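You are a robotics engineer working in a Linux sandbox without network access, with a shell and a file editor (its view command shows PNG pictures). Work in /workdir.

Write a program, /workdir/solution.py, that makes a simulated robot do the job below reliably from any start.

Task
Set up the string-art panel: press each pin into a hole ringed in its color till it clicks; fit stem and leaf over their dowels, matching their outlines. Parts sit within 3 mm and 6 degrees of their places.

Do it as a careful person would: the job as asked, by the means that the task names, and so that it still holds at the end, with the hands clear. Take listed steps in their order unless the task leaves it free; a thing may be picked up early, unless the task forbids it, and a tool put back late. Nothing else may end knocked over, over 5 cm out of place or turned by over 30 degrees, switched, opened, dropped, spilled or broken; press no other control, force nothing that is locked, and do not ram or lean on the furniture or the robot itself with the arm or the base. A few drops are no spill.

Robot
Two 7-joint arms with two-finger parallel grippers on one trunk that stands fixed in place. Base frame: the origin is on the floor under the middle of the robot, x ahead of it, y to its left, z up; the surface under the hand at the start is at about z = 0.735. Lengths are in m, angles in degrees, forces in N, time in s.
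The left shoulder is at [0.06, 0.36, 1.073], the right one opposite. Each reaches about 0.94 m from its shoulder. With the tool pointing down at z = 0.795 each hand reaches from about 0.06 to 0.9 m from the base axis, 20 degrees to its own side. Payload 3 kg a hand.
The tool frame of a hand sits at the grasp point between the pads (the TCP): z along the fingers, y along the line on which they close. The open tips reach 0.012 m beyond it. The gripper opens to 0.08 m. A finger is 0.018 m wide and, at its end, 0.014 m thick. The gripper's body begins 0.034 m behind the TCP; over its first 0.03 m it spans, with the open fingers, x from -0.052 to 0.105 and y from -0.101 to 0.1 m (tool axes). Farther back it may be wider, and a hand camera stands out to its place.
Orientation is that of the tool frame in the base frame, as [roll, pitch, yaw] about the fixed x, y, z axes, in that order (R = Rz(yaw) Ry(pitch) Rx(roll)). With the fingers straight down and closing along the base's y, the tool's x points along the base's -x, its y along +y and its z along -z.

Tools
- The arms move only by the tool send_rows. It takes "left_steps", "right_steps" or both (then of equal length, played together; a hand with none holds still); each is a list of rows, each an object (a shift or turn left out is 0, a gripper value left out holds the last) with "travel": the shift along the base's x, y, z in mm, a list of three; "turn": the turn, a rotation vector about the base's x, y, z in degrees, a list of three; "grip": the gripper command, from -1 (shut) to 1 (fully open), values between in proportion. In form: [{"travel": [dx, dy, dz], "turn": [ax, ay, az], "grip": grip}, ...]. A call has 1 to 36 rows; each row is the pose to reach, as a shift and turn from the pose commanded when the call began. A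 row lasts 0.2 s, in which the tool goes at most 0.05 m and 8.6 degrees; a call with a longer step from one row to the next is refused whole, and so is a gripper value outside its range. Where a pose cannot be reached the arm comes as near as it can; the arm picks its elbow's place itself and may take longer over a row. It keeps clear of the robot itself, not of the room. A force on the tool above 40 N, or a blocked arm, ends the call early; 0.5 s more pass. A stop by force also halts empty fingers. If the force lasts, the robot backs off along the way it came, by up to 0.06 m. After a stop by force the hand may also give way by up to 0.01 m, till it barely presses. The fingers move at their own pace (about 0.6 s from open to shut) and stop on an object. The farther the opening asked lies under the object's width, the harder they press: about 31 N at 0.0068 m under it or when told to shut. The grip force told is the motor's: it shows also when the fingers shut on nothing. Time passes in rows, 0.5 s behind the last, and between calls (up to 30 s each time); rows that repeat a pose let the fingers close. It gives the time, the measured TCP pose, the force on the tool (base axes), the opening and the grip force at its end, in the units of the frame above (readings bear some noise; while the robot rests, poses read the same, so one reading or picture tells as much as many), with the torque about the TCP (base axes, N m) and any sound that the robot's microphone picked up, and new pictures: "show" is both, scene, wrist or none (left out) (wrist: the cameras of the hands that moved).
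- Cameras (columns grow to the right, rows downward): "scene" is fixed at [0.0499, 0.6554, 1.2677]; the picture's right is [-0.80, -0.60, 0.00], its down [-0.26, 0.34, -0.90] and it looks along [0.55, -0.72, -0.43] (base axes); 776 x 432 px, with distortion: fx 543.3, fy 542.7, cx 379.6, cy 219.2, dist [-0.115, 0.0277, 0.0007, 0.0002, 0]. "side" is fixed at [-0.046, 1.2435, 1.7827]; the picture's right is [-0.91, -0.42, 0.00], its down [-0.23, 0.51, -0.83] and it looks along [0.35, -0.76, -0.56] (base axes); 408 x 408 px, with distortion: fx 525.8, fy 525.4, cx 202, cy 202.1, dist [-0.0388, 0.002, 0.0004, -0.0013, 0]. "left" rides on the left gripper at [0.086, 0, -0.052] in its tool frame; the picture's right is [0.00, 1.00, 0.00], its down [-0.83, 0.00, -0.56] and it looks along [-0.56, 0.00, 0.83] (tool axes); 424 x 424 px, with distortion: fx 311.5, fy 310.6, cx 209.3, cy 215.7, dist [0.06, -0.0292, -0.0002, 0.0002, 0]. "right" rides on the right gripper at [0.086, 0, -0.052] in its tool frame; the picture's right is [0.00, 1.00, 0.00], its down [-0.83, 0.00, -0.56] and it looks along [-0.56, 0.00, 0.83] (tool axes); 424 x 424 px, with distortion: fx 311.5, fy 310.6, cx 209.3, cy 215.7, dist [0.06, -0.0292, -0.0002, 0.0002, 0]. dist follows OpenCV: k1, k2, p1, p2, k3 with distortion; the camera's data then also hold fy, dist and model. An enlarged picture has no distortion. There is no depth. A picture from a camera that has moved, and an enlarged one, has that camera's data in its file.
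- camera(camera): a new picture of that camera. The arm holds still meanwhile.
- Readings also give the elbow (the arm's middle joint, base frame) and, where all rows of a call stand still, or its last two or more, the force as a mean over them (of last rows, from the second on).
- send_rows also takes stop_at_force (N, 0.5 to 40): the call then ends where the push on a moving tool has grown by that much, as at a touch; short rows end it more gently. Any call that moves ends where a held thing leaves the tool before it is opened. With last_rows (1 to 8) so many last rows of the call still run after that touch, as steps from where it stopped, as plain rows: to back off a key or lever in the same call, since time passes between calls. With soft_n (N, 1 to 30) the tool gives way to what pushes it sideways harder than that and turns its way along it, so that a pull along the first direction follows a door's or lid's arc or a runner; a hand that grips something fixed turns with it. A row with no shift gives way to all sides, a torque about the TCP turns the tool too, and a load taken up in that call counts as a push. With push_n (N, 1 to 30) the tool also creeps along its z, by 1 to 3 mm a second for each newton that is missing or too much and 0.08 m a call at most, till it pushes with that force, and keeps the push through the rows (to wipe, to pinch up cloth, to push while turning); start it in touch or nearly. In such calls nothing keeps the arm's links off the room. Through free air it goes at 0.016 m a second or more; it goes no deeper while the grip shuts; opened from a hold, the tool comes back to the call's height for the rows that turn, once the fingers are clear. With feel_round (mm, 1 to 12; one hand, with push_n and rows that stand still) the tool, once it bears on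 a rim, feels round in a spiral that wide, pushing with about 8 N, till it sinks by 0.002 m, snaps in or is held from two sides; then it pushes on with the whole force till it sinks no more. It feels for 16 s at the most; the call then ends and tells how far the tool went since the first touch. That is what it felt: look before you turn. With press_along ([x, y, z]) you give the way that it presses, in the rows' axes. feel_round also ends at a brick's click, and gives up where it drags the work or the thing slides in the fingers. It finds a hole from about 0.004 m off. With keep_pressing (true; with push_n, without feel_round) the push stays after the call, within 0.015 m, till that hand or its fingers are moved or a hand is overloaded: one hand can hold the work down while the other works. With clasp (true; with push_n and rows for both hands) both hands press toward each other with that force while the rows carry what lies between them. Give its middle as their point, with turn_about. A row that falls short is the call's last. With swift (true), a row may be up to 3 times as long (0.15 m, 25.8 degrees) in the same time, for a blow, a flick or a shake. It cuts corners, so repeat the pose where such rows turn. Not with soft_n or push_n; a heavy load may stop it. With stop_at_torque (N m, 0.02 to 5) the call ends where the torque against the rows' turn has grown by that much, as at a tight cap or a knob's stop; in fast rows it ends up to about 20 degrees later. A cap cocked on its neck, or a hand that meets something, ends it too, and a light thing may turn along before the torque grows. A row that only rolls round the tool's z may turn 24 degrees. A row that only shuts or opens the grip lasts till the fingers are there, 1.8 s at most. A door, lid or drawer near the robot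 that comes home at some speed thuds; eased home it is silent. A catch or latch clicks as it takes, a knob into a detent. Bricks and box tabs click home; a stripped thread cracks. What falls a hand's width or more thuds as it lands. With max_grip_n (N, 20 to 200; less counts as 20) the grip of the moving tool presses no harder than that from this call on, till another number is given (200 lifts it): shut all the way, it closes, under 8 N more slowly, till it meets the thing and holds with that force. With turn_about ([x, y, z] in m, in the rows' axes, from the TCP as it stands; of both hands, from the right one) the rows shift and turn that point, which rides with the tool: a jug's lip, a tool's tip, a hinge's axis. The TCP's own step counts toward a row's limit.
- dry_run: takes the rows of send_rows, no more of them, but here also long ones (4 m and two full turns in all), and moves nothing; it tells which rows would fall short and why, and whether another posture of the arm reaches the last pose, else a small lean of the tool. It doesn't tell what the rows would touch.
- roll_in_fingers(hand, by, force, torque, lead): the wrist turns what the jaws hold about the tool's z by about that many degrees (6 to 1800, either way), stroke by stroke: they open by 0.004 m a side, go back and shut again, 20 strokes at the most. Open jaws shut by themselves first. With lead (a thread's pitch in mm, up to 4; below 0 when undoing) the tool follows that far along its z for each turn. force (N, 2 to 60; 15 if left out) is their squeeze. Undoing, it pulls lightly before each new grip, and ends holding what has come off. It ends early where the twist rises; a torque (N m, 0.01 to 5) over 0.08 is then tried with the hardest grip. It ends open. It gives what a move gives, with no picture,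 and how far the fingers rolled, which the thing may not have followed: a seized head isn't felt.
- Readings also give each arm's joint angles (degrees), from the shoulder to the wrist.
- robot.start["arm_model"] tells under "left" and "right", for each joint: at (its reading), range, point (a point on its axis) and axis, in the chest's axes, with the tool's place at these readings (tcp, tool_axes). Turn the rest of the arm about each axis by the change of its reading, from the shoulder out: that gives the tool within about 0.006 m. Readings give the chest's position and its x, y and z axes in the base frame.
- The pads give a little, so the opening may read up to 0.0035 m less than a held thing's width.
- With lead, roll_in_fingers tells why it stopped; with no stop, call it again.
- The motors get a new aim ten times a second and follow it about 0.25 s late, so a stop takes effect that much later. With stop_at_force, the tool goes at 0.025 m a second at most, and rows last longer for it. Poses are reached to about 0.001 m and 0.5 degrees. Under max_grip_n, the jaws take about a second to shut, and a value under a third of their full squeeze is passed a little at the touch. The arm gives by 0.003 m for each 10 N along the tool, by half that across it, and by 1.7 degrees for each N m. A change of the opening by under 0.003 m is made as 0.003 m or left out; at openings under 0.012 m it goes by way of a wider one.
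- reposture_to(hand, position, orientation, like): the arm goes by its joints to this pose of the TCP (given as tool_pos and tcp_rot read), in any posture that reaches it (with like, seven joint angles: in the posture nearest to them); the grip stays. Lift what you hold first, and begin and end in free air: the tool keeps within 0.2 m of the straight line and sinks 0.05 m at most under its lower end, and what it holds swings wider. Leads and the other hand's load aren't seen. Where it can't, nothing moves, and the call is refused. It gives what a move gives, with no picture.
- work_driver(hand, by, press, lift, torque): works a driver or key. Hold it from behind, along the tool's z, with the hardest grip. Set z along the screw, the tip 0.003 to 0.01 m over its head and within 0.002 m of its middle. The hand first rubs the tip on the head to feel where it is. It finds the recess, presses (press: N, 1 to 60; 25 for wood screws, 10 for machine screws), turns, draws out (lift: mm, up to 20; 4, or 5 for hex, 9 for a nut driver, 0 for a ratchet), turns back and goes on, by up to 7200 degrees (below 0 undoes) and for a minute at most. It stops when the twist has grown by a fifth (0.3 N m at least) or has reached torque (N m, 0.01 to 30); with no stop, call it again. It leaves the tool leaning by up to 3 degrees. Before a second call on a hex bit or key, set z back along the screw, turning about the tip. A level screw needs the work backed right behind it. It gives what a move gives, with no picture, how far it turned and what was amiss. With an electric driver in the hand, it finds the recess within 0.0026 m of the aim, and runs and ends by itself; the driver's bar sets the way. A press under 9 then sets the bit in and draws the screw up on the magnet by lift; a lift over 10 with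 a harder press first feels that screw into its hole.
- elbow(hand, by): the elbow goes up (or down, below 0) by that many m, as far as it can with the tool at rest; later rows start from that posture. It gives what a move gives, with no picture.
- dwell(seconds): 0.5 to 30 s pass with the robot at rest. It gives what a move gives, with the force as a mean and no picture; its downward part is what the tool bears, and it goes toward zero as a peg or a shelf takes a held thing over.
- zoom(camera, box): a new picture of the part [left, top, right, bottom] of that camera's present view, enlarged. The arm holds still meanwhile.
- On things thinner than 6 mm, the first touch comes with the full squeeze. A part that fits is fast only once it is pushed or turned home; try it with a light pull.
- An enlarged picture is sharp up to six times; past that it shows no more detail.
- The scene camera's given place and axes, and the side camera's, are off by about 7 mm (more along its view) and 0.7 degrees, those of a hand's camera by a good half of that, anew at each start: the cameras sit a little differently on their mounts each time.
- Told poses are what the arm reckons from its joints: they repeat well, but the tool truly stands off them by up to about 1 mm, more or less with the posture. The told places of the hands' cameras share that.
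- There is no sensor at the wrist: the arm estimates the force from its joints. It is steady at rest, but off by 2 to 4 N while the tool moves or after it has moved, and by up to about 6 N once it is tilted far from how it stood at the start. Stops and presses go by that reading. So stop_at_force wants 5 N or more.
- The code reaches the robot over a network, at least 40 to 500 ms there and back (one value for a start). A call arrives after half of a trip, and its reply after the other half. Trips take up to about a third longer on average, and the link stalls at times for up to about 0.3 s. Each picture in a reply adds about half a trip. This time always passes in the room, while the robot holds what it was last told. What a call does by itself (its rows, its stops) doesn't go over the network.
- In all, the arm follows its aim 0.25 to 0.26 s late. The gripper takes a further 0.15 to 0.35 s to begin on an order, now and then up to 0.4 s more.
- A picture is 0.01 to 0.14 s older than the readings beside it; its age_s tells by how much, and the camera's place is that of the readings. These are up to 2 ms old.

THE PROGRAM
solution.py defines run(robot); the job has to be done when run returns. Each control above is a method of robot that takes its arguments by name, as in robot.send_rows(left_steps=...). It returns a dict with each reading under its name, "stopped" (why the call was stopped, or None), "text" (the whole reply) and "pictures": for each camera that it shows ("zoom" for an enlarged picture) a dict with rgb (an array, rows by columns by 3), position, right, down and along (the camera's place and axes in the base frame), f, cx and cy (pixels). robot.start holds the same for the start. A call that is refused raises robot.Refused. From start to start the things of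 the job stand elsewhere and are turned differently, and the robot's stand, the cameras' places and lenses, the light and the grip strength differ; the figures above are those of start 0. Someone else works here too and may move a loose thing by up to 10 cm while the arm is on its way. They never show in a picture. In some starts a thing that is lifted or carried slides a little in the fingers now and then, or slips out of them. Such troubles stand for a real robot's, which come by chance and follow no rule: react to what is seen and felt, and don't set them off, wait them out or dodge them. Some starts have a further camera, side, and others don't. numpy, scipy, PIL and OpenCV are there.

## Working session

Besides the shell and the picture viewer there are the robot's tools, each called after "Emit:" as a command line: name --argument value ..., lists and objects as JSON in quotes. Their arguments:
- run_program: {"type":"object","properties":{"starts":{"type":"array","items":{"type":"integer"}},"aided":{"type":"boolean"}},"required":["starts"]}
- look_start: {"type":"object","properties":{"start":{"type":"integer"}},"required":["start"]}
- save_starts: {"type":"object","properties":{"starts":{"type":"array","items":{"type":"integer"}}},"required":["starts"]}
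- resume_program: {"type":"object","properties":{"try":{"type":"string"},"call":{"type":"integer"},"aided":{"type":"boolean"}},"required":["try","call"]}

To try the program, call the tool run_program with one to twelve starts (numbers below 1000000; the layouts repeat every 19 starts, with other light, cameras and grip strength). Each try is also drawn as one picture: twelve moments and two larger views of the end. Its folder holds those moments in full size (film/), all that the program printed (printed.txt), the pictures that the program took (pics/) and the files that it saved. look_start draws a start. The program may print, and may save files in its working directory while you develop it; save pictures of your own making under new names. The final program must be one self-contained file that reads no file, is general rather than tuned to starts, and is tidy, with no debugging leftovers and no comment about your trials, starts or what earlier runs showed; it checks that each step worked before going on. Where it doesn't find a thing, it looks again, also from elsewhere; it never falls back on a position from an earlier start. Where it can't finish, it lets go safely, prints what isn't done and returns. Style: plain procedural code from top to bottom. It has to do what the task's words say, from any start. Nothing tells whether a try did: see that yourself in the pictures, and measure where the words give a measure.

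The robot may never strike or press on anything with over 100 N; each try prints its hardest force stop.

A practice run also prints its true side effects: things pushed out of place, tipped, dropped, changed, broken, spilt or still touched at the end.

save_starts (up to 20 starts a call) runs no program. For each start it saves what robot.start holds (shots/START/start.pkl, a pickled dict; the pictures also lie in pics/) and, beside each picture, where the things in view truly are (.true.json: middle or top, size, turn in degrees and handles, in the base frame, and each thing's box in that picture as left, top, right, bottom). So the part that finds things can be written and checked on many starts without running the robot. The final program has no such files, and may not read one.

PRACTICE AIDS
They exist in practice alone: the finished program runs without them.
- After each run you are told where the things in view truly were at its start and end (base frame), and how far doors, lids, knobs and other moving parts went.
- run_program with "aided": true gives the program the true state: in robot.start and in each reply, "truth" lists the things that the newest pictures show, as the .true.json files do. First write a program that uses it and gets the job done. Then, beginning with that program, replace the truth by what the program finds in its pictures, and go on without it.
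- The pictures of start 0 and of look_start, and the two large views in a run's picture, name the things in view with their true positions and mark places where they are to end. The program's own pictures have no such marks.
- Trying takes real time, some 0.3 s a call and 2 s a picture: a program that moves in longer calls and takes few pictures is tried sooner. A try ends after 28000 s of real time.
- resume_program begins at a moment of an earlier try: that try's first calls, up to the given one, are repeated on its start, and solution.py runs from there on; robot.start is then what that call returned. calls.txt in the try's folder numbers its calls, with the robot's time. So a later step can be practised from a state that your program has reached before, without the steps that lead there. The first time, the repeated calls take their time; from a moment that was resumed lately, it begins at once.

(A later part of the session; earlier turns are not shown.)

View /tmp/a.png

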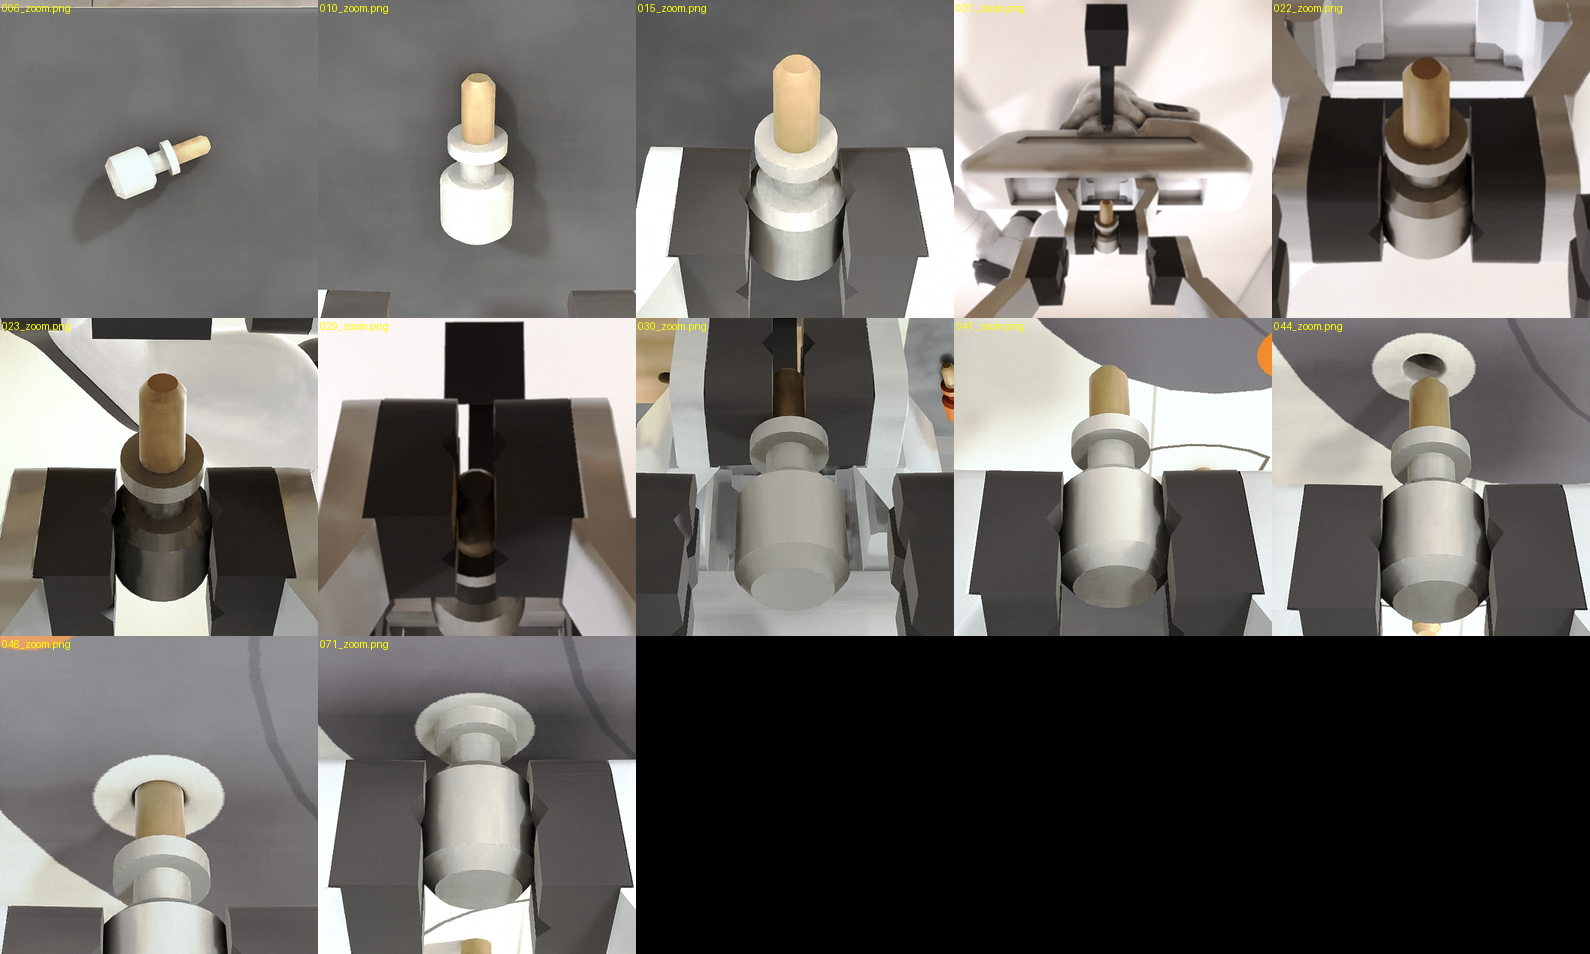

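View /tmp/b.png

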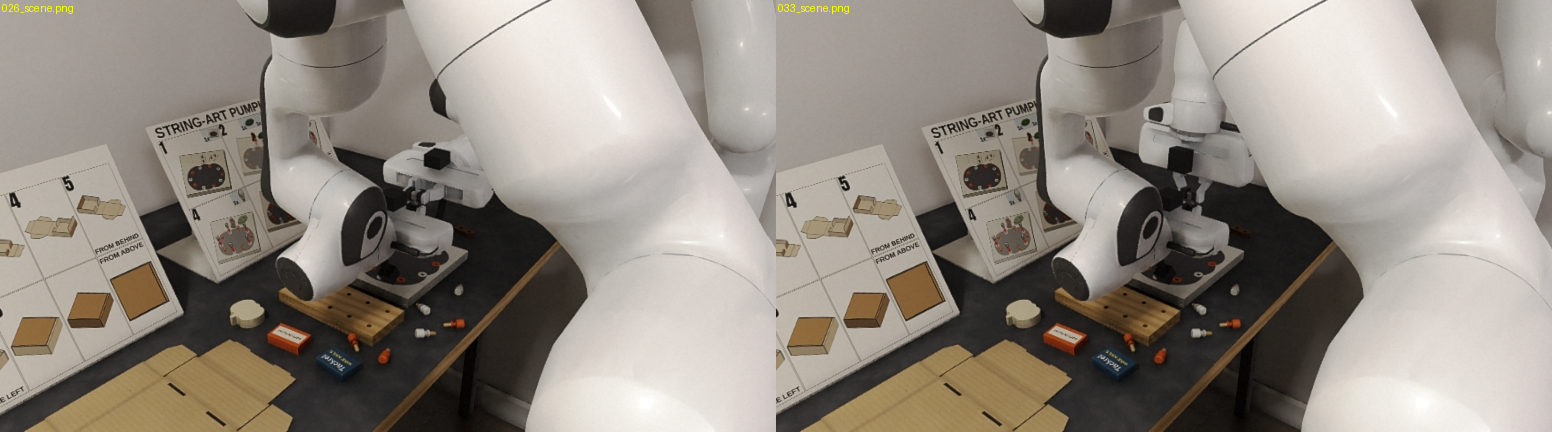

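```bash
cd /workdir; ls; ls src dev runs; wc -l src/* dev/*.py; cat src/a_head.py src/b_geom.py src/c_panel.py
```

```text
dev
pics
runs
shots
solution.py
src
start0
dev:
base0.py
build.sh
cal0.pkl
cal1.pkl
cal10.pkl
cal11.pkl
cal12.pkl
cal13.pkl
cal14.pkl
cal15.pkl
cal16.pkl
cal17.pkl
cal18.pkl
cal2.pkl
cal3.pkl
cal4.pkl
cal5.pkl
cal6.pkl
cal7.pkl
cal8.pkl
cal9.pkl
mont.py
off.py
spy.py
t1.py
t2.py
t3.py
t4.py
t5.py
t6.py
util.py
x1.py

runs:
002_start0
003_start0
004_start0
004_start1
004_start2
004_start3
004_start4
004_start5
004_start6
004_start7
004_start8
004_start9
005_start10
005_start11
005_start12
005_start13
005_start14
005_start15
005_start16
005_start17
005_start18
006_start0

src:
a_head.py
b_geom.py
c_panel.py
d_parts.py
f_motion.py
   50 src/a_head.py
  104 src/b_geom.py
   83 src/c_panel.py
  201 src/d_parts.py
  101 src/f_motion.py
   56 dev/base0.py
   15 dev/mont.py
   23 dev/off.py
   33 dev/spy.py
   13 dev/t1.py
   47 dev/t2.py
   17 dev/t3.py
   11 dev/t4.py
    7 dev/t5.py
   20 dev/t6.py
   10 dev/util.py
   75 dev/x1.py
  866 total
"""Set up the string-art panel: ten pins into their ringed holes, then stem and leaf.

Pins lie on their sides, so the right hand picks each one up by the head, lets the left
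hand hold it by the shank, takes the head again from behind and presses it in.
Lengths are in metres; the angles of poses are in radians, those of hands in degrees.
"""
import functools

import cv2
import numpy as np
from scipy import ndimage
from scipy.optimize import least_squares
from scipy.spatial.transform import Rotation

MM = 0.001
UP = np.array([0.0, 0.0, 1.0])

# The hand, in tool axes.
EYE = np.array([0.086, 0.0, -0.052])
GAZE = np.array([-0.562, 0.0, 0.827])
FINGER_TIP = 12 * MM
WIDE_OPEN = 80 * MM
SIDE = {"left": 1, "right": -1}

# The panel, in its own axes: y runs from the pumpkin to the stem.
PANEL_HALF = 105 * MM
PANEL_THICK = 18 * MM
RING_RADIUS = 8 * MM
HOLES = np.array([[76 * np.cos(a), 56 * np.sin(a) - 28, 0] for a in np.radians(np.arange(10) * 36)]) * MM

# A pin, in its own axes: z runs from the middle of its head to its tip. Rows of (z, radius).
PIN_PROFILE = np.array([[-6.5, 4.8], [-4.4, 7], [5.5, 7], [6.5, 6], [6.51, 3.3], [11.5, 3.3], [11.51, 5.6],
                        [14, 5.6], [14.01, 3], [25.2, 3], [26.5, 1.8]]) * MM
PIN_TOP, PIN_COLLAR, PIN_TIP = -6.5 * MM, 14 * MM, 26.5 * MM
PIN_DROOP = 9.0

# The cutouts' top faces, in their own axes: x runs from one hole to the other.
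LEAF_EDGE = [[33.6 * np.sin(a), 33.6 * np.cos(a) - 19.6] for a in np.radians(np.linspace(54.3, -54.3, 9))[:-1]]
OUTLINES = {"leaf": np.vstack([LEAF_EDGE, -np.array(LEAF_EDGE)]) * MM,
            "stem": np.array([[-20.6, 12.4], [-21.6, -11.6], [-2.9, -8.5], [12.8, -10.2], [24.9, 2.1],
                              [17.3, 11.5], [-0.5, 7.5]]) * MM}
HOLE_OFFSET = {"leaf": 11.6 * MM, "stem": 11.0 * MM}
CUTOUT_THICK = 12 * MM
CUTOUT_BORE = 3.5 * MM
SEARCH_TURNS = np.radians(np.arange(0, 360, 6))

# What has been measured so far in this run.
world = {}


# ---------------------------------------------------------------- geometry

def turn(axis, degrees):
    return Rotation.from_euler(axis, degrees, degrees=True).as_matrix()


def unit(vector):
    vector = np.asarray(vector, float)
    return vector / (np.linalg.norm(vector, axis=-1, keepdims=True) + 1e-12)


def heading(angle):
    return np.array([np.cos(angle), np.sin(angle), 0.0])


def placed(points, pose):
    """Points of a level thing whose pose is [x, y, z, yaw]."""
    return np.asarray(points) @ turn("z", np.degrees(pose[3])).T + pose[:3]


def hand_axes(yaw=0.0, pitch=0.0, roll=0.0):
    """Tool axes with the fingers down; pitch raises the camera's side."""
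    return turn("z", yaw) @ np.diag([-1.0, 1.0, -1.0]) @ turn("x", roll) @ turn("y", pitch)


def box_points(low, high, step):
    """Points on the faces of a box."""
    ticks = [np.linspace(a, b, int(np.ceil((b - a) / step)) + 1) for a, b in zip(low, high)]
    points = np.stack(np.meshgrid(*ticks, indexing="ij"), -1).reshape(-1, 3)
    return points[(np.isclose(points, low) | np.isclose(points, high)).any(1)]


# ---------------------------------------------------------------- pictures

def make_view(hand, picture, opening):
    told = np.column_stack([picture["right"], picture["down"], picture["along"]])
    view = {"hand": hand, "rgb": picture["rgb"].astype(np.float32), "f": picture["f"], "opening": opening,
            "centre": np.array([picture["cx"], picture["cy"]]),
            "told": (np.array(picture["position"]), Rotation.from_matrix(told).as_matrix())}
    return corrected(view, world["mount_error"][hand])


def corrected(view, error):
    """The view with its camera moved from the told place by error (a shift and a turn)."""
    eye, axes = view["told"]
    return dict(view, eye=eye + axes @ error[:3], axes=axes @ Rotation.from_rotvec(error[3:6]).as_matrix())


def in_tool(view):
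    """The same view with its camera given in tool axes."""
    return corrected(dict(view, told=world["mount"][view["hand"]]), world["mount_error"][view["hand"]])


def project(view, points):
    local = (points - view["eye"]) @ view["axes"]
    return local[..., :2] / np.maximum(local[..., 2:], 1e-3) * view["f"] + view["centre"]


def unhidden(view):
    """Mask of the pixels that the fingers leave free."""
    mask = np.ones(view["rgb"].shape[:2], np.uint8)
    half = view["opening"] / 2
    for low, high in (([-14, -4, -8], [14, 19, 16]), ([-15, -2, -34], [15, 31, -6])):
        corners = box_points(low, high, 100) * MM + [0, half, 0]
        for side in (1, -1):
            pixels = project(in_tool(view), corners * [1, side, 1])
            cv2.fillConvexPoly(mask, cv2.convexHull(np.clip(pixels, -9000, 9000).astype(np.int32)), 0)
    return mask


def make_grid(low, high, z, cell):
    """Level grid of points; its first index runs along x."""
    xs, ys = (np.arange(a, b + cell / 2, cell) for a, b in zip(low[:2], high[:2]))
    x, y = np.meshgrid(xs, ys, indexing="ij")
    return np.stack([x, y, np.full_like(x, z)], -1)


def sampled(image, pixels):
    pixels = pixels.astype(np.float32)
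    return cv2.remap(image, pixels[..., 0], pixels[..., 1], cv2.INTER_LINEAR)


def overhead(views, grid, layer):
    """A layer of the views laid out on the grid, each cell from the steepest view of it."""
    best = np.zeros(grid.shape[:2])
    result = np.zeros(grid.shape[:2] + views[0][layer].shape[2:], np.float32)
    for view in views:
        pixels = project(view, grid)
        steep = unit(view["eye"] - grid)[..., 2] * (sampled(unhidden(view).astype(np.float32), pixels) > 0.99)
        better = steep > best
        result[better] = sampled(view[layer], pixels)[better]
        best = np.maximum(best, steep)
    return result, best > 0


def turned_stencils(paint, reach, cell, angles):
    """paint(x, y) sampled on a square grid, once for each turn of the thing."""
    ticks = np.arange(-round(reach / cell), round(reach / cell) + 1) * cell
    x, y = np.meshgrid(ticks, ticks, indexing="ij")
    for angle in angles:
        c, s = np.cos(angle), np.sin(angle)
        yield angle, np.asarray(paint(x * c + y * s, y * c - x * s), np.float32)


# ---------------------------------------------------------------- the panel

def paint_panel(x, y):
    bright = (np.abs(x) < PANEL_HALF) & (np.abs(y) < PANEL_HALF)
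    bright &= np.hypot((np.abs(x) - 38 * MM) / 50, (y + 28 * MM) / 65) > MM
    bright &= np.hypot(x / 45, (y + 28 * MM) / 68) > MM
    for hole in HOLES:
        bright |= np.hypot(x - hole[0], y - hole[1]) < RING_RADIUS
    return bright


def search_panel(views, low, high, cell, angles):
    """Rough pose of the panel's face within an area, or None."""
    grid = make_grid(low, high, world["table"] + PANEL_THICK, cell)
    red = overhead(views, grid, "rgb")[0][..., 0].copy()
    best, pose = 0.5, None
    for angle, stencil in turned_stencils(paint_panel, 0.118, cell, angles):
        score = cv2.matchTemplate(red, stencil, cv2.TM_CCOEFF_NORMED)
        if score.max() > best:
            i, j = np.array(np.unravel_index(score.argmax(), score.shape)) + len(stencil) // 2
            best, pose = score.max(), np.append(grid[i, j], angle)
    return pose


def find_ring(view, guess, slack):
    """Pixel of the middle of the printed ring near a point, and the ring's colour; or None."""
    cell = 0.25 * MM
    reach = 10 * MM
    grid = make_grid(guess - reach - slack, guess + reach + slack, guess[2], cell)
    stencil = next(turned_stencils(lambda x, y: (np.hypot(x, y) > 3.4 * MM) & (np.hypot(x, y) < RING_RADIUS),
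                                   reach, cell, [0]))[1]
    red = sampled(view["rgb"][..., 0], project(view, grid))
    score = cv2.matchTemplate(red, stencil, cv2.TM_CCOEFF_NORMED)
    if score.max() < 0.5:
        return None
    middle = grid[tuple(np.array(np.unravel_index(score.argmax(), score.shape)) + len(stencil) // 2)]
    rays = np.array([heading(a) for a in np.radians(np.arange(0, 360, 6))])
    radii = np.arange(6.0, 10.6, 0.1) * MM
    if sampled(unhidden(view).astype(np.float32), project(view, middle + rays[None] * reach)).min() < 0.99:
        return None
    for _ in range(2):
        strip = sampled(view["rgb"], project(view, middle + rays[:, None] * radii[:, None]))
        slope = np.linalg.norm(ndimage.gaussian_filter1d(strip, 4, axis=1, order=1, mode="nearest"), axis=2)
        weight = np.maximum(slope - 0.6 * slope.max(1, keepdims=True), 1e-9)
        edge = weight @ radii / weight.sum(1)
        clear = slope.max(1) > 0.6 * np.median(slope.max(1))
        design = np.column_stack([rays[clear, :2], np.ones(clear.sum())])
        fit = least_squares(lambda q: design @ q - edge[clear] / MM, [0, 0, 8], loss="cauchy", f_scale=0.1)
        middle = middle + np.append(fit.x[:2], 0) * MM
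    if (np.abs(fit.fun) < 0.3).sum() < 0.6 * len(rays) or abs(fit.x[2] - 8.2) > 0.8:
        return None
    return project(view, middle), np.median(strip[:, :5].reshape(-1, 3), 0)


def find_rings(view, pose, slack):
    found = {k: find_ring(view, hole, slack) for k, hole in enumerate(placed(HOLES, pose))}
    return {k: ring for k, ring in found.items() if ring}


def solve_mount(views, pose):
    """Where a hand's camera truly sits and where the panel lies, from several views of its rings."""
    sightings = []
    for view in views:
        rough = search_panel([view], pose[:2] - 0.15, pose[:2] + 0.15, 2 * MM, pose[3] + np.radians([-3, 0, 3]))
        rings = find_rings(view, pose if rough is None else rough, 10 * MM)
        if len(rings) >= 5:
            sightings.append((view, list(rings), np.array([ring[0] for ring in rings.values()])))
    if len(sightings) < 3:
        return None
    start = np.concatenate([np.zeros(6), pose])
    spread = np.array([0.005, 0.005, 0.01, 0.01, 0.01, 0.01, 1, 1, 0.001, 1])

    def misses(q):
        parts = [(project(corrected(view, q[:6]), placed(HOLES[ks], q[6:])) - pixels).ravel()
                 for view, ks, pixels in sightings]
        return np.concatenate(parts + [0.5 * (q - start) / spread])

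    fit = least_squares(misses, start, loss="soft_l1", f_scale=0.4, x_scale=0.002)
    if np.median(np.abs(fit.fun)) > 0.4 or np.percentile(np.abs(fit.fun), 90) > 1.5:
        return None
    return fit.x[:6], fit.x[6:]
```

```bash
cd /workdir; cat src/d_parts.py src/f_motion.py; cat dev/x1.py dev/spy.py dev/build.sh dev/off.py
```

```text
# ---------------------------------------------------------------- pins and cutouts in pictures

def ramp(values, zero, one):
    return np.clip((values - zero) / (one - zero), 0, 1).astype(np.float32)


def colour_layers(view):
    """How much each pixel looks like each material, judged against the grey surface around it."""
    rgb = cv2.GaussianBlur(view["rgb"], (0, 0), 0.8) + 8
    visible = unhidden(view) > 0
    level = rgb.max(2)
    low, high = np.percentile(level[visible], [8, 35])
    relative = rgb / np.median(rgb[visible & (level >= low) & (level <= high)], 0)
    grey = visible & (relative.max(2) < 1.2 * relative.min(2)) & (relative.min(2) < 1.7) & (level < 180)
    blur = min(0.02 * view["f"] / abs(view["eye"][2] - world["table"]), 60)
    for _ in range(2):
        weight = ndimage.binary_erosion(grey, iterations=2).astype(np.float32)[..., None]
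        mean = (rgb * weight).sum((0, 1)) / (weight.sum() + 1) + 1
        local = cv2.GaussianBlur(np.dstack([rgb * weight, weight])[::4, ::4], (0, 0), blur / 4)
        local = cv2.resize(local, rgb.shape[1::-1])
        relative = rgb / ((local[..., :3] + 0.003 * mean) / (local[..., 3:] + 0.003))
        tint = relative.max(2) / relative.min(2)
        grey = visible & (tint < 1.2) & (relative.min(2) < 1.25)
    red, green, blue = relative.transpose(2, 0, 1)
    return {"table": (1 - ramp(tint, 1.15, 1.35)) * (1 - ramp(relative.max(2), 1.25, 1.55)),
            "white": ramp(relative.min(2), 1.15, 1.45) * (1 - ramp(tint, 1.2, 1.35)),
            "orange": ramp(red / green, 1.35, 1.6) * ramp(red / blue, 1.9, 2.5),
            "wood": ramp(red / blue, 1.1, 1.25) * (1 - ramp(red / green, 1.35, 1.6)) * ramp(red / green, 0.9, 1.0),
            "stem": ramp(red / green, 1.15, 1.3) * ramp(red / blue, 1.25, 1.5),
            "leaf": ramp(green / red, 1.08, 1.2) * ramp(green / blue, 1.2, 1.45)}


def pin_radius(z):
    return np.interp(z, PIN_PROFILE[:, 0], PIN_PROFILE[:, 1], left=-1, right=-1)


def paint_pin(x, y):
    """Head, the band round the head, shank and the strips beside the shank of a pin lying along x."""
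    x, y = x / MM, np.abs(y) / MM
    off = np.hypot(np.maximum(np.abs(x) - 4, 0), np.maximum(y - 4.5, 0))
    return [off < 1.2, (off > 4) & (off < 7) & (x < 6), (x > 16) & (x < 25) & (y < 2.1),
            (x > 17) & (x < 27) & (y > 4.5) & (y < 7.5)]


def paint_cutout(kind):
    """Face, holes and the band round a cutout."""
    canvas = np.zeros((400, 400), np.uint8)
    cv2.fillPoly(canvas, [np.round(OUTLINES[kind] / MM * 4 + 200).astype(np.int32)], 1)
    depth = (ndimage.distance_transform_edt(canvas) - ndimage.distance_transform_edt(1 - canvas)) / 4

    def paint(x, y):
        inside = ndimage.map_coordinates(depth, [y / MM * 4 + 200, x / MM * 4 + 200], order=1, cval=-99)
        hole = np.hypot(np.abs(x) - HOLE_OFFSET[kind], y) / MM
        return [(inside > 0.5) & (hole > 4.5), hole < 2.5, (inside < -1.5) & (inside > -7)]
    return paint


@functools.cache
def part_stencils(kind):
    """For each region of a part, a matrix that averages a 71 mm patch over it, one column for each turn."""
    paint = paint_cutout(kind) if kind in OUTLINES else paint_pin
    stack = np.array([stencil for _, stencil in turned_stencils(paint, 35 * MM, MM, SEARCH_TURNS)])
    stack = stack.reshape(stack.shape[:2] + (-1,)).transpose(1, 2, 0)
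    return stack / stack.sum(1, keepdims=True)


def patches(layer, cells):
    windows = np.lib.stride_tricks.sliding_window_view(np.pad(layer, 35), (71, 71))
    return windows[cells].reshape(-1, 71 * 71)


def lying_pin(kind, head, angle):
    return {"kind": kind, "at": np.array(head), "axes": turn("z", np.degrees(angle)) @ turn("y", 90 + PIN_DROOP)}


def spot_parts(view, kinds, low, high, floor):
    """Candidates for pins or cutouts that lie on a level floor within an area, best first."""
    layers = dict(colour_layers(view), level=view["rgb"].max(2))
    visible = unhidden(view)
    found = []
    for kind in kinds:
        is_cutout = kind in OUTLINES
        grid = make_grid(low, high, floor + (CUTOUT_THICK if is_cutout else 7.5 * MM), MM)
        pixels = project(view, grid)
        own, level = (sampled(layers[name] * visible, pixels) for name in (kind, "level"))
        filled = cv2.blur(own, (9, 9))
        likely = filled * (1 - cv2.blur(own, (71, 71) if is_cutout else (23, 23))) * (filled > 0.5)
        cells = np.nonzero(likely > max(0.2, np.sort(likely, None)[-3000:][0]))
        if not len(cells[0]):
            continue
        own = patches(own, cells)
        if is_cutout:
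            face, holes, band = part_stencils(kind)
            level = patches(level, cells)
            score = (own @ face) ** 3 * (1 - own @ band) * ramp(level @ holes / (level @ face + 1), 0.95, 0.4)
        else:
            head, band, shank, strips = part_stencils("pin")
            pixels = project(view, grid - UP * 3.5 * MM)
            wood, table = (patches(sampled(layers[name] * visible, pixels), cells) for name in ("wood", "table"))
            score = (own @ head) * (1 - own @ band) * (wood @ shank) * np.sqrt(table @ strips)
        best, best_angle = np.zeros_like(filled), np.zeros_like(filled)
        best[cells], best_angle[cells] = score.max(1), SEARCH_TURNS[score.argmax(1)]
        for i, j in np.argwhere((best > 0.25) & (best == ndimage.maximum_filter(best, 21))):
            if is_cutout:
                part = {"kind": kind, "at": grid[i, j], "axes": turn("z", np.degrees(best_angle[i, j]))}
            else:
                part = lying_pin(kind, grid[i, j], best_angle[i, j])
            found.append(dict(part, score=float(best[i, j]), floor=floor))
    return sorted(found, key=lambda part: -part["score"])


def pin_contour(pin, eye):
    """Points on a pin's outline as seen from the eye, and the outward direction at each."""
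    axis = pin["axes"][:, 2]
    side = unit(np.cross(axis, eye - pin["at"]))
    zs = np.arange(-4, 25.1, 0.5) * MM
    points = [np.outer(zs, axis) + np.outer(pin_radius(zs), sign * side) for sign in (1, -1)]
    tangents = [np.tile(axis, (2 * len(zs), 1))]
    for z, radius in PIN_PROFILE[[0, 1, 2, 3, 6, 7, 9, 10]]:
        angles = np.arange(0, 2 * np.pi, 0.5 * MM / radius)
        spokes = np.outer(np.cos(angles), side) + np.outer(np.sin(angles), np.cross(axis, side))
        points.append(z * axis + radius * spokes)
        tangents.append(np.cross(axis, spokes))
    points, tangents = np.vstack(points), np.vstack(tangents)
    rays = unit(points + pin["at"] - eye)
    normals = unit(np.cross(tangents, rays))
    normals *= np.sign((normals * (points - np.outer(points @ axis, axis))).sum(1, keepdims=True))
    probes, depths = points + 0.15 * MM * normals, np.arange(-16, 16, 0.5) * MM
    along = (probes @ axis)[:, None] + np.outer(rays @ axis, depths)
    squares = (probes ** 2).sum(1)[:, None] + 2 * np.outer((probes * rays).sum(1), depths) + depths ** 2
    clear = (squares - along ** 2 > np.maximum(pin_radius(along), 0) ** 2).all(1)
    return points[clear] + pin["at"], normals[clear]


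def cutout_contour(part, eye):
    """Points on a cutout's outline and on the rims of its holes, and the outward direction at each."""
    corners = OUTLINES[part["kind"]]
    points, outward = [], []
    for a, b in zip(corners, np.roll(corners, -1, 0)):
        for distance in np.arange(1.5 * MM, np.linalg.norm(b - a) - MM, MM):
            point = np.append(a + unit(b - a) * distance, 0)
            outward.append(unit([b[1] - a[1], a[0] - b[0], 0]))
            wall_shows = outward[-1] @ (part["axes"].T @ (eye - part["at"]) - point) > 0
            points.append(point - UP * CUTOUT_THICK * wall_shows)
    for sign in (1, -1):
        for angle in np.radians(np.arange(0, 360, 6)):
            points.append(heading(angle) * CUTOUT_BORE + [sign * HOLE_OFFSET[part["kind"]], 0, 0])
            outward.append(-heading(angle))
    points, outward = np.array(points) @ part["axes"].T + part["at"], np.array(outward) @ part["axes"].T
    normals = unit(np.cross(np.cross(part["axes"][:, 2], outward), points - eye))
    return points, normals * np.sign((normals * outward).sum(1, keepdims=True))


def nearest_edges(view, points, normals, reach):
    """For each outline point: how far out the picture's edge lies, its contrast and whether it is bright inside."""
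    offsets = np.linspace(-reach, reach, 41)
    pixels = project(view, points[:, None] + normals[:, None] * offsets[:, None])
    pixel_size = np.linalg.norm(points.mean(0) - view["eye"]) / view["f"]
    sigma = max(1.0, pixel_size * 20 / reach)
    strip = sampled(cv2.GaussianBlur(view["rgb"], (0, 0), 0.8), pixels)
    change = ndimage.gaussian_filter1d(strip, sigma, axis=1, order=1, mode="nearest") * sigma * 2.5
    slope = np.linalg.norm(change, axis=2)
    peak = (np.sqrt(slope) * np.exp(-0.5 * (offsets / reach) ** 2)).argmax(1)
    rows = np.arange(len(points))
    near = np.abs(np.arange(41) - peak[:, None]) <= 3 * sigma
    weight = np.maximum(slope - 0.7 * slope[rows, peak][:, None], 1e-9) * near
    inside = (pixels.min((1, 2)) > 1) & (pixels.max((1, 2)) < len(view["rgb"]) - 2)
    return (weight @ offsets / weight.sum(1), slope[rows, peak] * inside,
            -np.sign(change[rows, peak].sum(1)) * pixel_size)


def fit_part(views, guess, spread, reach=3 * MM):
    """Move a part's outline onto the edges in the views; spread (mm, degrees) says how sure the guess is."""
    contour = cutout_contour if guess["kind"] in OUTLINES else pin_contour
    stiffness = 1 / np.concatenate([np.array(spread[:3]) * MM, np.radians(spread[3:]), [0.3]])
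    part = dict(guess)
    for fraction in (1, 1, 0.7, 0.5, 0.35, 0.25, 0, 0):
        rows, gaps, contrasts, reaches = [], [], [], []
        for view in views:
            points, normals = contour(part, view["eye"])
            width = max(fraction * reach, 0.6 * MM, 4 * np.linalg.norm(part["at"] - view["eye"]) / view["f"])
            gap, contrast, glow = nearest_edges(view, points, normals, width)
            rows.append(np.column_stack([normals, np.cross(points - part["at"], normals), glow]))
            gaps.append(gap)
            contrasts.append(contrast)
            reaches.append(np.full(len(gap), width))
        rows, gaps, contrasts, reaches = (np.concatenate(x) for x in (rows, gaps, contrasts, reaches))
        pull = np.concatenate([guess["at"] - part["at"],
                               Rotation.from_matrix(guess["axes"] @ part["axes"].T).as_rotvec(), [0.3]])
        step = np.zeros(7)
        for scale in (1.0, 0.5, 0.25, 0.15):
            weight = ramp(contrasts, 6, 25) / np.sqrt(1 + ((gaps - rows @ step) / (scale * reaches)) ** 4)
            weight = weight / (0.6 * reaches)
            step = np.linalg.lstsq(np.vstack([rows * weight[:, None], np.diag(stiffness)]),
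                                   np.concatenate([gaps * weight, pull * stiffness]), rcond=None)[0]
        part["at"] = part["at"] + step[:3]
        part["axes"] = Rotation.from_rotvec(step[3:6]).as_matrix() @ part["axes"]
    part["match"] = float(np.mean((np.abs(gaps - rows @ step) < 0.33 * reaches) & (contrasts > 10)))
    return part


# ---------------------------------------------------------------- moving and looking

class Setback(Exception):
    """A step did not work out."""


def send(robot, hand, rows, **options):
    world["reply"] = robot.send_rows(**{hand + "_steps": rows}, **options)
    return world["reply"]


def tool_pose(hand):
    reply = world["reply"]
    return np.array(reply[hand + "_tool_pos"]), turn("xyz", reply[hand + "_tcp_rot"])


def opening(hand):
    return world["reply"][hand + "_width"]


def force(hand):
    return np.array(world["reply"][hand + "_wrist_force"])


def hand_angles(axes, near_yaw):
    """Yaw, pitch and roll of tool axes, with the yaw counted from the nearest full turn."""
    yaw, roll, pitch = Rotation.from_matrix(axes @ np.diag([-1.0, 1.0, -1.0])).as_euler("ZXY", degrees=True)
    return np.array([near_yaw + (yaw - near_yaw + 180) % 360 - 180, pitch, -roll])


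def tool_angles(hand):
    return hand_angles(tool_pose(hand)[1], world["yaw"][hand])


def row(start, position, angles):
    spin = Rotation.from_matrix(hand_axes(*angles) @ start[1].T).as_rotvec(degrees=True)
    return {"travel": ((position - start[0]) / MM).tolist(), "turn": spin.tolist()}


def move(robot, hand, position, angles=None, stride=30 * MM, pivot=(0, 0, 0), **options):
    """Move the tool so that the pivot (tool axes) goes in a straight line. Gives the last reply."""
    position = np.asarray(position, float)
    angles = tool_angles(hand) if angles is None else np.asarray(angles, float)
    first = tool_angles(hand)
    start, goal = tool_pose(hand)[0] + hand_axes(*first) @ pivot, position + hand_axes(*angles) @ pivot
    count = int(max(np.linalg.norm(goal - start) / stride, np.abs(angles - first).sum() / 7.5)) + 1
    for shares in np.array_split(np.arange(1, count + 1) / count, (count + 21) // 22):
        rows = []
        for share in shares:
            between = first + (angles - first) * share
            rows.append(row(tool_pose(hand), start + (goal - start) * share - hand_axes(*between) @ pivot, between))
        reply = send(robot, hand, rows + rows[-1:], **options)
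        world["yaw"][hand] = tool_angles(hand)[0]
        if reply["stopped"]:
            break
    return reply


def go(robot, hand, position, angles=None, **options):
    """Move through free air and make sure that the tool got there."""
    reply = move(robot, hand, position, angles, **options)
    if np.linalg.norm(tool_pose(hand)[0] - position) > 4 * MM:
        raise Setback(f"the {hand} hand fell short ({reply['stopped']})")


def set_opening(robot, hand, width):
    return send(robot, hand, [{"grip": float(np.clip(2 * width / WIDE_OPEN - 1, -1, 1))}] * 2)


def look(robot, hand, at=None, radius=None):
    """A picture of a hand's camera: all of it, or enlarged round a point."""
    size = world["lens"][hand]["size"]
    box = [0, 0, size, size]
    if at is not None:
        position, axes = tool_pose(hand)
        view = in_tool(dict(world["lens"][hand], hand=hand))
        local = axes.T @ (at - position)
        half = int(np.clip(radius * view["f"] / ((local - view["eye"]) @ view["axes"][:, 2]), size / 12, size / 2))
        u, v = np.clip(project(view, local), half, size - half).astype(int).tolist()
        box = [u - half, v - half, u + half, v + half]
    return make_view(hand, robot.zoom(camera=hand, box=box)["pictures"]["zoom"], opening(hand))


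def gazing_at(point, distance, angles):
    """Tool position from which the camera looks straight at a point."""
    return point - hand_axes(*angles) @ (EYE + GAZE * distance)


def begin(robot):
    world.clear()
    world.update(reply=robot.start, table=0.735, yaw={}, lens={}, mount={}, mount_error={})
    for hand in SIDE:
        picture = robot.start["pictures"][hand]
        position, axes = tool_pose(hand)
        world["yaw"][hand] = 0.0
        world["mount_error"][hand] = np.zeros(6)
        view = make_view(hand, picture, opening(hand))
        world["mount"][hand] = (axes.T @ (view["eye"] - position), axes.T @ view["axes"])
        world["lens"][hand] = {"f": view["f"], "centre": view["centre"], "size": len(view["rgb"])}


def run(robot):
    begin(robot)
    world['mount_error']={'right':np.array([-2.6e-3,-3.5e-3,2.9e-3,*np.radians([0.35,0,-0.1])]),'left':np.array([3.3e-3,2.8e-3,10.7e-3,*np.radians([0.2,0,0.4])])}
    panel=np.array([0.5681,-0.0903,0.753,np.radians(-90.05)])
    go(robot,'left',[0.5,0.15,0.93],[-90,-90,0]); set_opening(robot,'left',0.03)
    for (xy,kind,sgn,k) in (([0.397,-0.206],'white',1,1),([0.418,-0.082],'white',-1,5)):
        c=np.array(xy+[0.741])
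        go(robot,'right',gazing_at(c,0.25,[0,30,0]),[0,30,0])
        v=look(robot,'right',c,0.05)
        pin=fit_part([v],spot_parts(v,[kind],c-0.05,c+0.05,0.735)[0],[3,3,.2,1,1,10],2*MM)
        a=np.degrees(np.arctan2(pin['axes'][1,2],pin['axes'][0,2]))
        yaw=(a+(180 if sgn>0 else 0)+100)%360-100
        set_opening(robot,'right',0.028)
        p=np.append(pin['at'][:2],0.735+0.0135)
        go(robot,'right',p+UP*0.03,[yaw,0,0])
        v=look(robot,'right',c,0.03)
        pin=fit_part([v],pin,[3,3,.2,1,1,10],2*MM)
        p=np.append(pin['at'][:2],0.735+0.0135)
        move(robot,'right',p,[yaw,0,0],stop_at_force=7)
        set_opening(robot,'right',0)
        P,R=tool_pose('right'); held=dict(pin,at=R.T@(pin['at']-P),axes=R.T@pin['axes'])
        go(robot,'right',p+UP*0.08)
        def inhand(held):
            P,R=tool_pose('right')
            v=in_tool(look(robot,'right',P+R@(held['at']+held['axes'][:,2]*0.01),0.022))
            return fit_part([v],held,[3,1,3,5,15,5],2*MM)
        held=inhand(held)
        psi=np.degrees(np.arctan2(held['axes'][0,2],held['axes'][2,2]))
        p1,p2=(-5,-5+psi) if psi<0 else (-5-psi,-5)
        H=np.array([0.5,-0.05,0.91])
        R1=hand_axes(90,p1,0)
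        go(robot,'right',H-R1@held['at']+UP*0.0,[90,0,0])
        go(robot,'right',H-R1@held['at'],[90,p1,0])
        P,R=tool_pose('right'); w=dict(held,at=P+R@held['at'],axes=R@held['axes'])
        aL=[-90,-90,0]; RL=hand_axes(*aL)
        def target(w):
            ax=w['axes'][:,2]; loc=RL.T@ax
            return w['at']+ax*(PIN_COLLAR+1.5*MM+9*MM*(abs(loc[0])+abs(loc[2])))-RL[:,2]*3*MM
        go(robot,'left',target(w)+[0,0.03,0],aL)
        look(robot,'left'); v=look(robot,'left',w['at']+w['axes'][:,2]*0.01,0.022)
        w2=fit_part([v],w,[3,3,3,5,5,5],2*MM)
        v2=look(robot,'right',w['at']+w['axes'][:,2]*0.01,0.022)
        w2=fit_part([v2],w,[3,3,3,5,5,5],2*MM)
        w2=fit_part([v,v2],w,[3,3,3,5,5,5],2*MM)
        move(robot,'left',target(w2),aL,stride=0.01)
        set_opening(robot,'left',0)
        robot.camera(camera='scene')
        set_opening(robot,'right',0.026)
        R2=hand_axes(90,p2,0); seat=np.array([0,0,5*MM])
        move(robot,'right',w['at']-R2@seat,[90,p2,0],pivot=seat)
        v=look(robot,'left',w['at']+w['axes'][:,2]*0.01,0.022); v2=look(robot,'right',w['at']+w['axes'][:,2]*0.01,0.022)
        w3=fit_part([v],w2,[3,3,3,5,5,5],2*MM); w3=fit_part([v2],w2,[3,3,3,5,5,5],2*MM); w3=fit_part([v,v2],w2,[3,3,3,5,5,5],2*MM)
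        set_opening(robot,'right',0)
        robot.camera(camera='scene')
        set_opening(robot,'left',0.03)
        go(robot,'left',tool_pose('left')[0]+[0,0.03,0],aL)
        go(robot,'left',[0.5,0.22,0.93],aL)
        hole=placed(HOLES,panel)[k]
        go(robot,'right',H,[0,0,0])
        go(robot,'right',hole+UP*0.06,[0,0,0])
        held=inhand(dict(held,at=seat,axes=np.eye(3)))
        psi=np.degrees(np.arctan2(held['axes'][0,2],held['axes'][2,2]))
        ang=[0,-psi,0]; tip=hand_axes(*ang)@(held['at']+held['axes'][:,2]*PIN_TIP)
        go(robot,'right',hole-tip+UP*0.004,ang); go(robot,'right',hole-tip+UP*0.003,ang)
        held=inhand(held)
        move(robot,'right',hole-tip-UP*0.003,ang,stride=0.001,stop_at_force=8)
        look(robot,'right',hole,0.02)
        for i in range(20):
            r=send(robot,'right',[{'travel':[0,0,-1]}]*2)
            if r['stopped'] or force('right')[2]>30: break
        look(robot,'right',hole+UP*0.01,0.02)
        set_opening(robot,'right',0.028)
        go(robot,'right',tool_pose('right')[0]+UP*0.03)
        look(robot,'right',hole+UP*0.01,0.02)
        go(robot,'right',tool_pose('right')[0]+UP*0.06)
# ---- development wrapper (never part of the final program)
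import pickle, time, traceback
DEVLOG = []
def note(*a):
    with open('notes.txt','a') as f: print(*a, file=f)
class Spy:
    def __init__(s, robot): s.robot=robot; s.start=robot.start; s.Refused=robot.Refused; s.n=0
    def __getattr__(s, name):
        def call(**kw):
            r=getattr(s.robot,name)(**kw); s.n+=1
            who='/'.join(f.name for f in traceback.extract_stack()[:-1] if f.name in globals() and f.name not in ('send','run','dev_run','move','go'))
            if name=='send_rows':
                for h in ('left','right'):
                    if h+'_steps' in kw:
                        extra={k:v for k,v in r.items() if not k.startswith(('left','right','chest')) and k not in ('text','clock','pictures','truth') and v is not None}
                        note(s.n,r['clock'],who,h[0].upper(),len(kw[h+'_steps']),r[h+'_tool_pos'],hand_angles(turn('xyz',r[h+'_tcp_rot']),0).round(1).tolist(),'F',r[h+'_wrist_force'],'w',r[h+'_width'],r[h+'_gripper_force'],'q',[round(q) for q in r[h+'_joint angles']],extra or '')
            elif name=='zoom':
                DEVLOG.append(dict(n=s.n,who=who,hand=kw['camera'],pic=r['pictures']['zoom'],truth=r.get('truth'),world=pickle.dumps({k:(v if k!='reply' else {a:b for a,b in v.items() if a!='pictures'}) for k,v in world.items() if k not in ('free','views')})))
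                note(s.n,who,'zoom',kw['camera'],kw['box'])
            else: note(s.n,who,name,r['text'][:200].replace('\n',' | '))
            return r
        return call
_fit_part=fit_part
def fit_part(views,guess,spread,reach=3*MM):
    p=_fit_part(views,guess,spread,reach)
    note('   fit',p['kind'],(p['at']*1000).round(1).tolist(),'ax',p['axes'][:,0 if p['kind'] in OUTLINES else 2].round(3).tolist(),'d',((p['at']-guess['at'])*1000).round(1).tolist(),'m %.2f'%p['match'])
    return p
dev_run=run
def run(robot):
    t=time.time()
    try: dev_run(Spy(robot))
    finally:
        pickle.dump(DEVLOG,open('log.pkl','wb')); note('real time',time.time()-t)
#!/bin/bash
# build.sh [dev|final] [extra files]
cd /workdir; mode=$1; shift
cat src/*.py "$@" > solution.py
[ "$mode" = dev ] && cat dev/spy.py >> solution.py
python3 -c "import ast;ast.parse(open('solution.py').read())"
# offline harness: loads src parts into one namespace + survey logs
import glob, pickle, time, os, sys
for _f in sorted(glob.glob('/workdir/src/*.py')): exec(compile(open(_f).read(), _f, 'exec'))
from mont import mont
np.set_printoptions(precision=4, suppress=True, linewidth=200)
def load(p): return {e['name']:e for e in pickle.load(open(p,'rb'))}
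def survey_log(s): return load(f'/workdir/runs/00{4 if s<10 else 5}_start{s}/log.pkl')
def truth(L):
    d={}
    for e in L.values():
        for t in e['reply'].get('truth',[]): d[(t['name'],tuple(t['centre']))]=t
    return list(d.values())
def reset(L):
    world.clear(); world.update(table=0.735, mount_error={h:np.zeros(6) for h in ('left','right')}, mount={})
    for h in ('left','right'):
        e=L[f'cal_{h}_0']; t=np.array(e['read'][h+'_tool_pos']); R=turn('xyz',e['read'][h+'_tcp_rot'])
        v=make_view(h,e['pic'],0.08); world['mount'][h]=(R.T@(v['eye']-t), R.T@v['axes'])
def V(L,name):
    h=name.split('_')[1]; return make_view(h,L[name]['pic'],L[name]['read'][h+'_width'])
def SV(L,suffix=('',)): return [V(L,f'sv_{h}_{k}{x}') for h in ('left','right') for k in range(4) for x in suffix]
def setup(s):
    L=survey_log(s); reset(L); c=pickle.load(open(f'/workdir/dev/cal{s}.pkl','rb'))
    world['mount_error']=c['err']; world['panel']=c['pose']; return L
```

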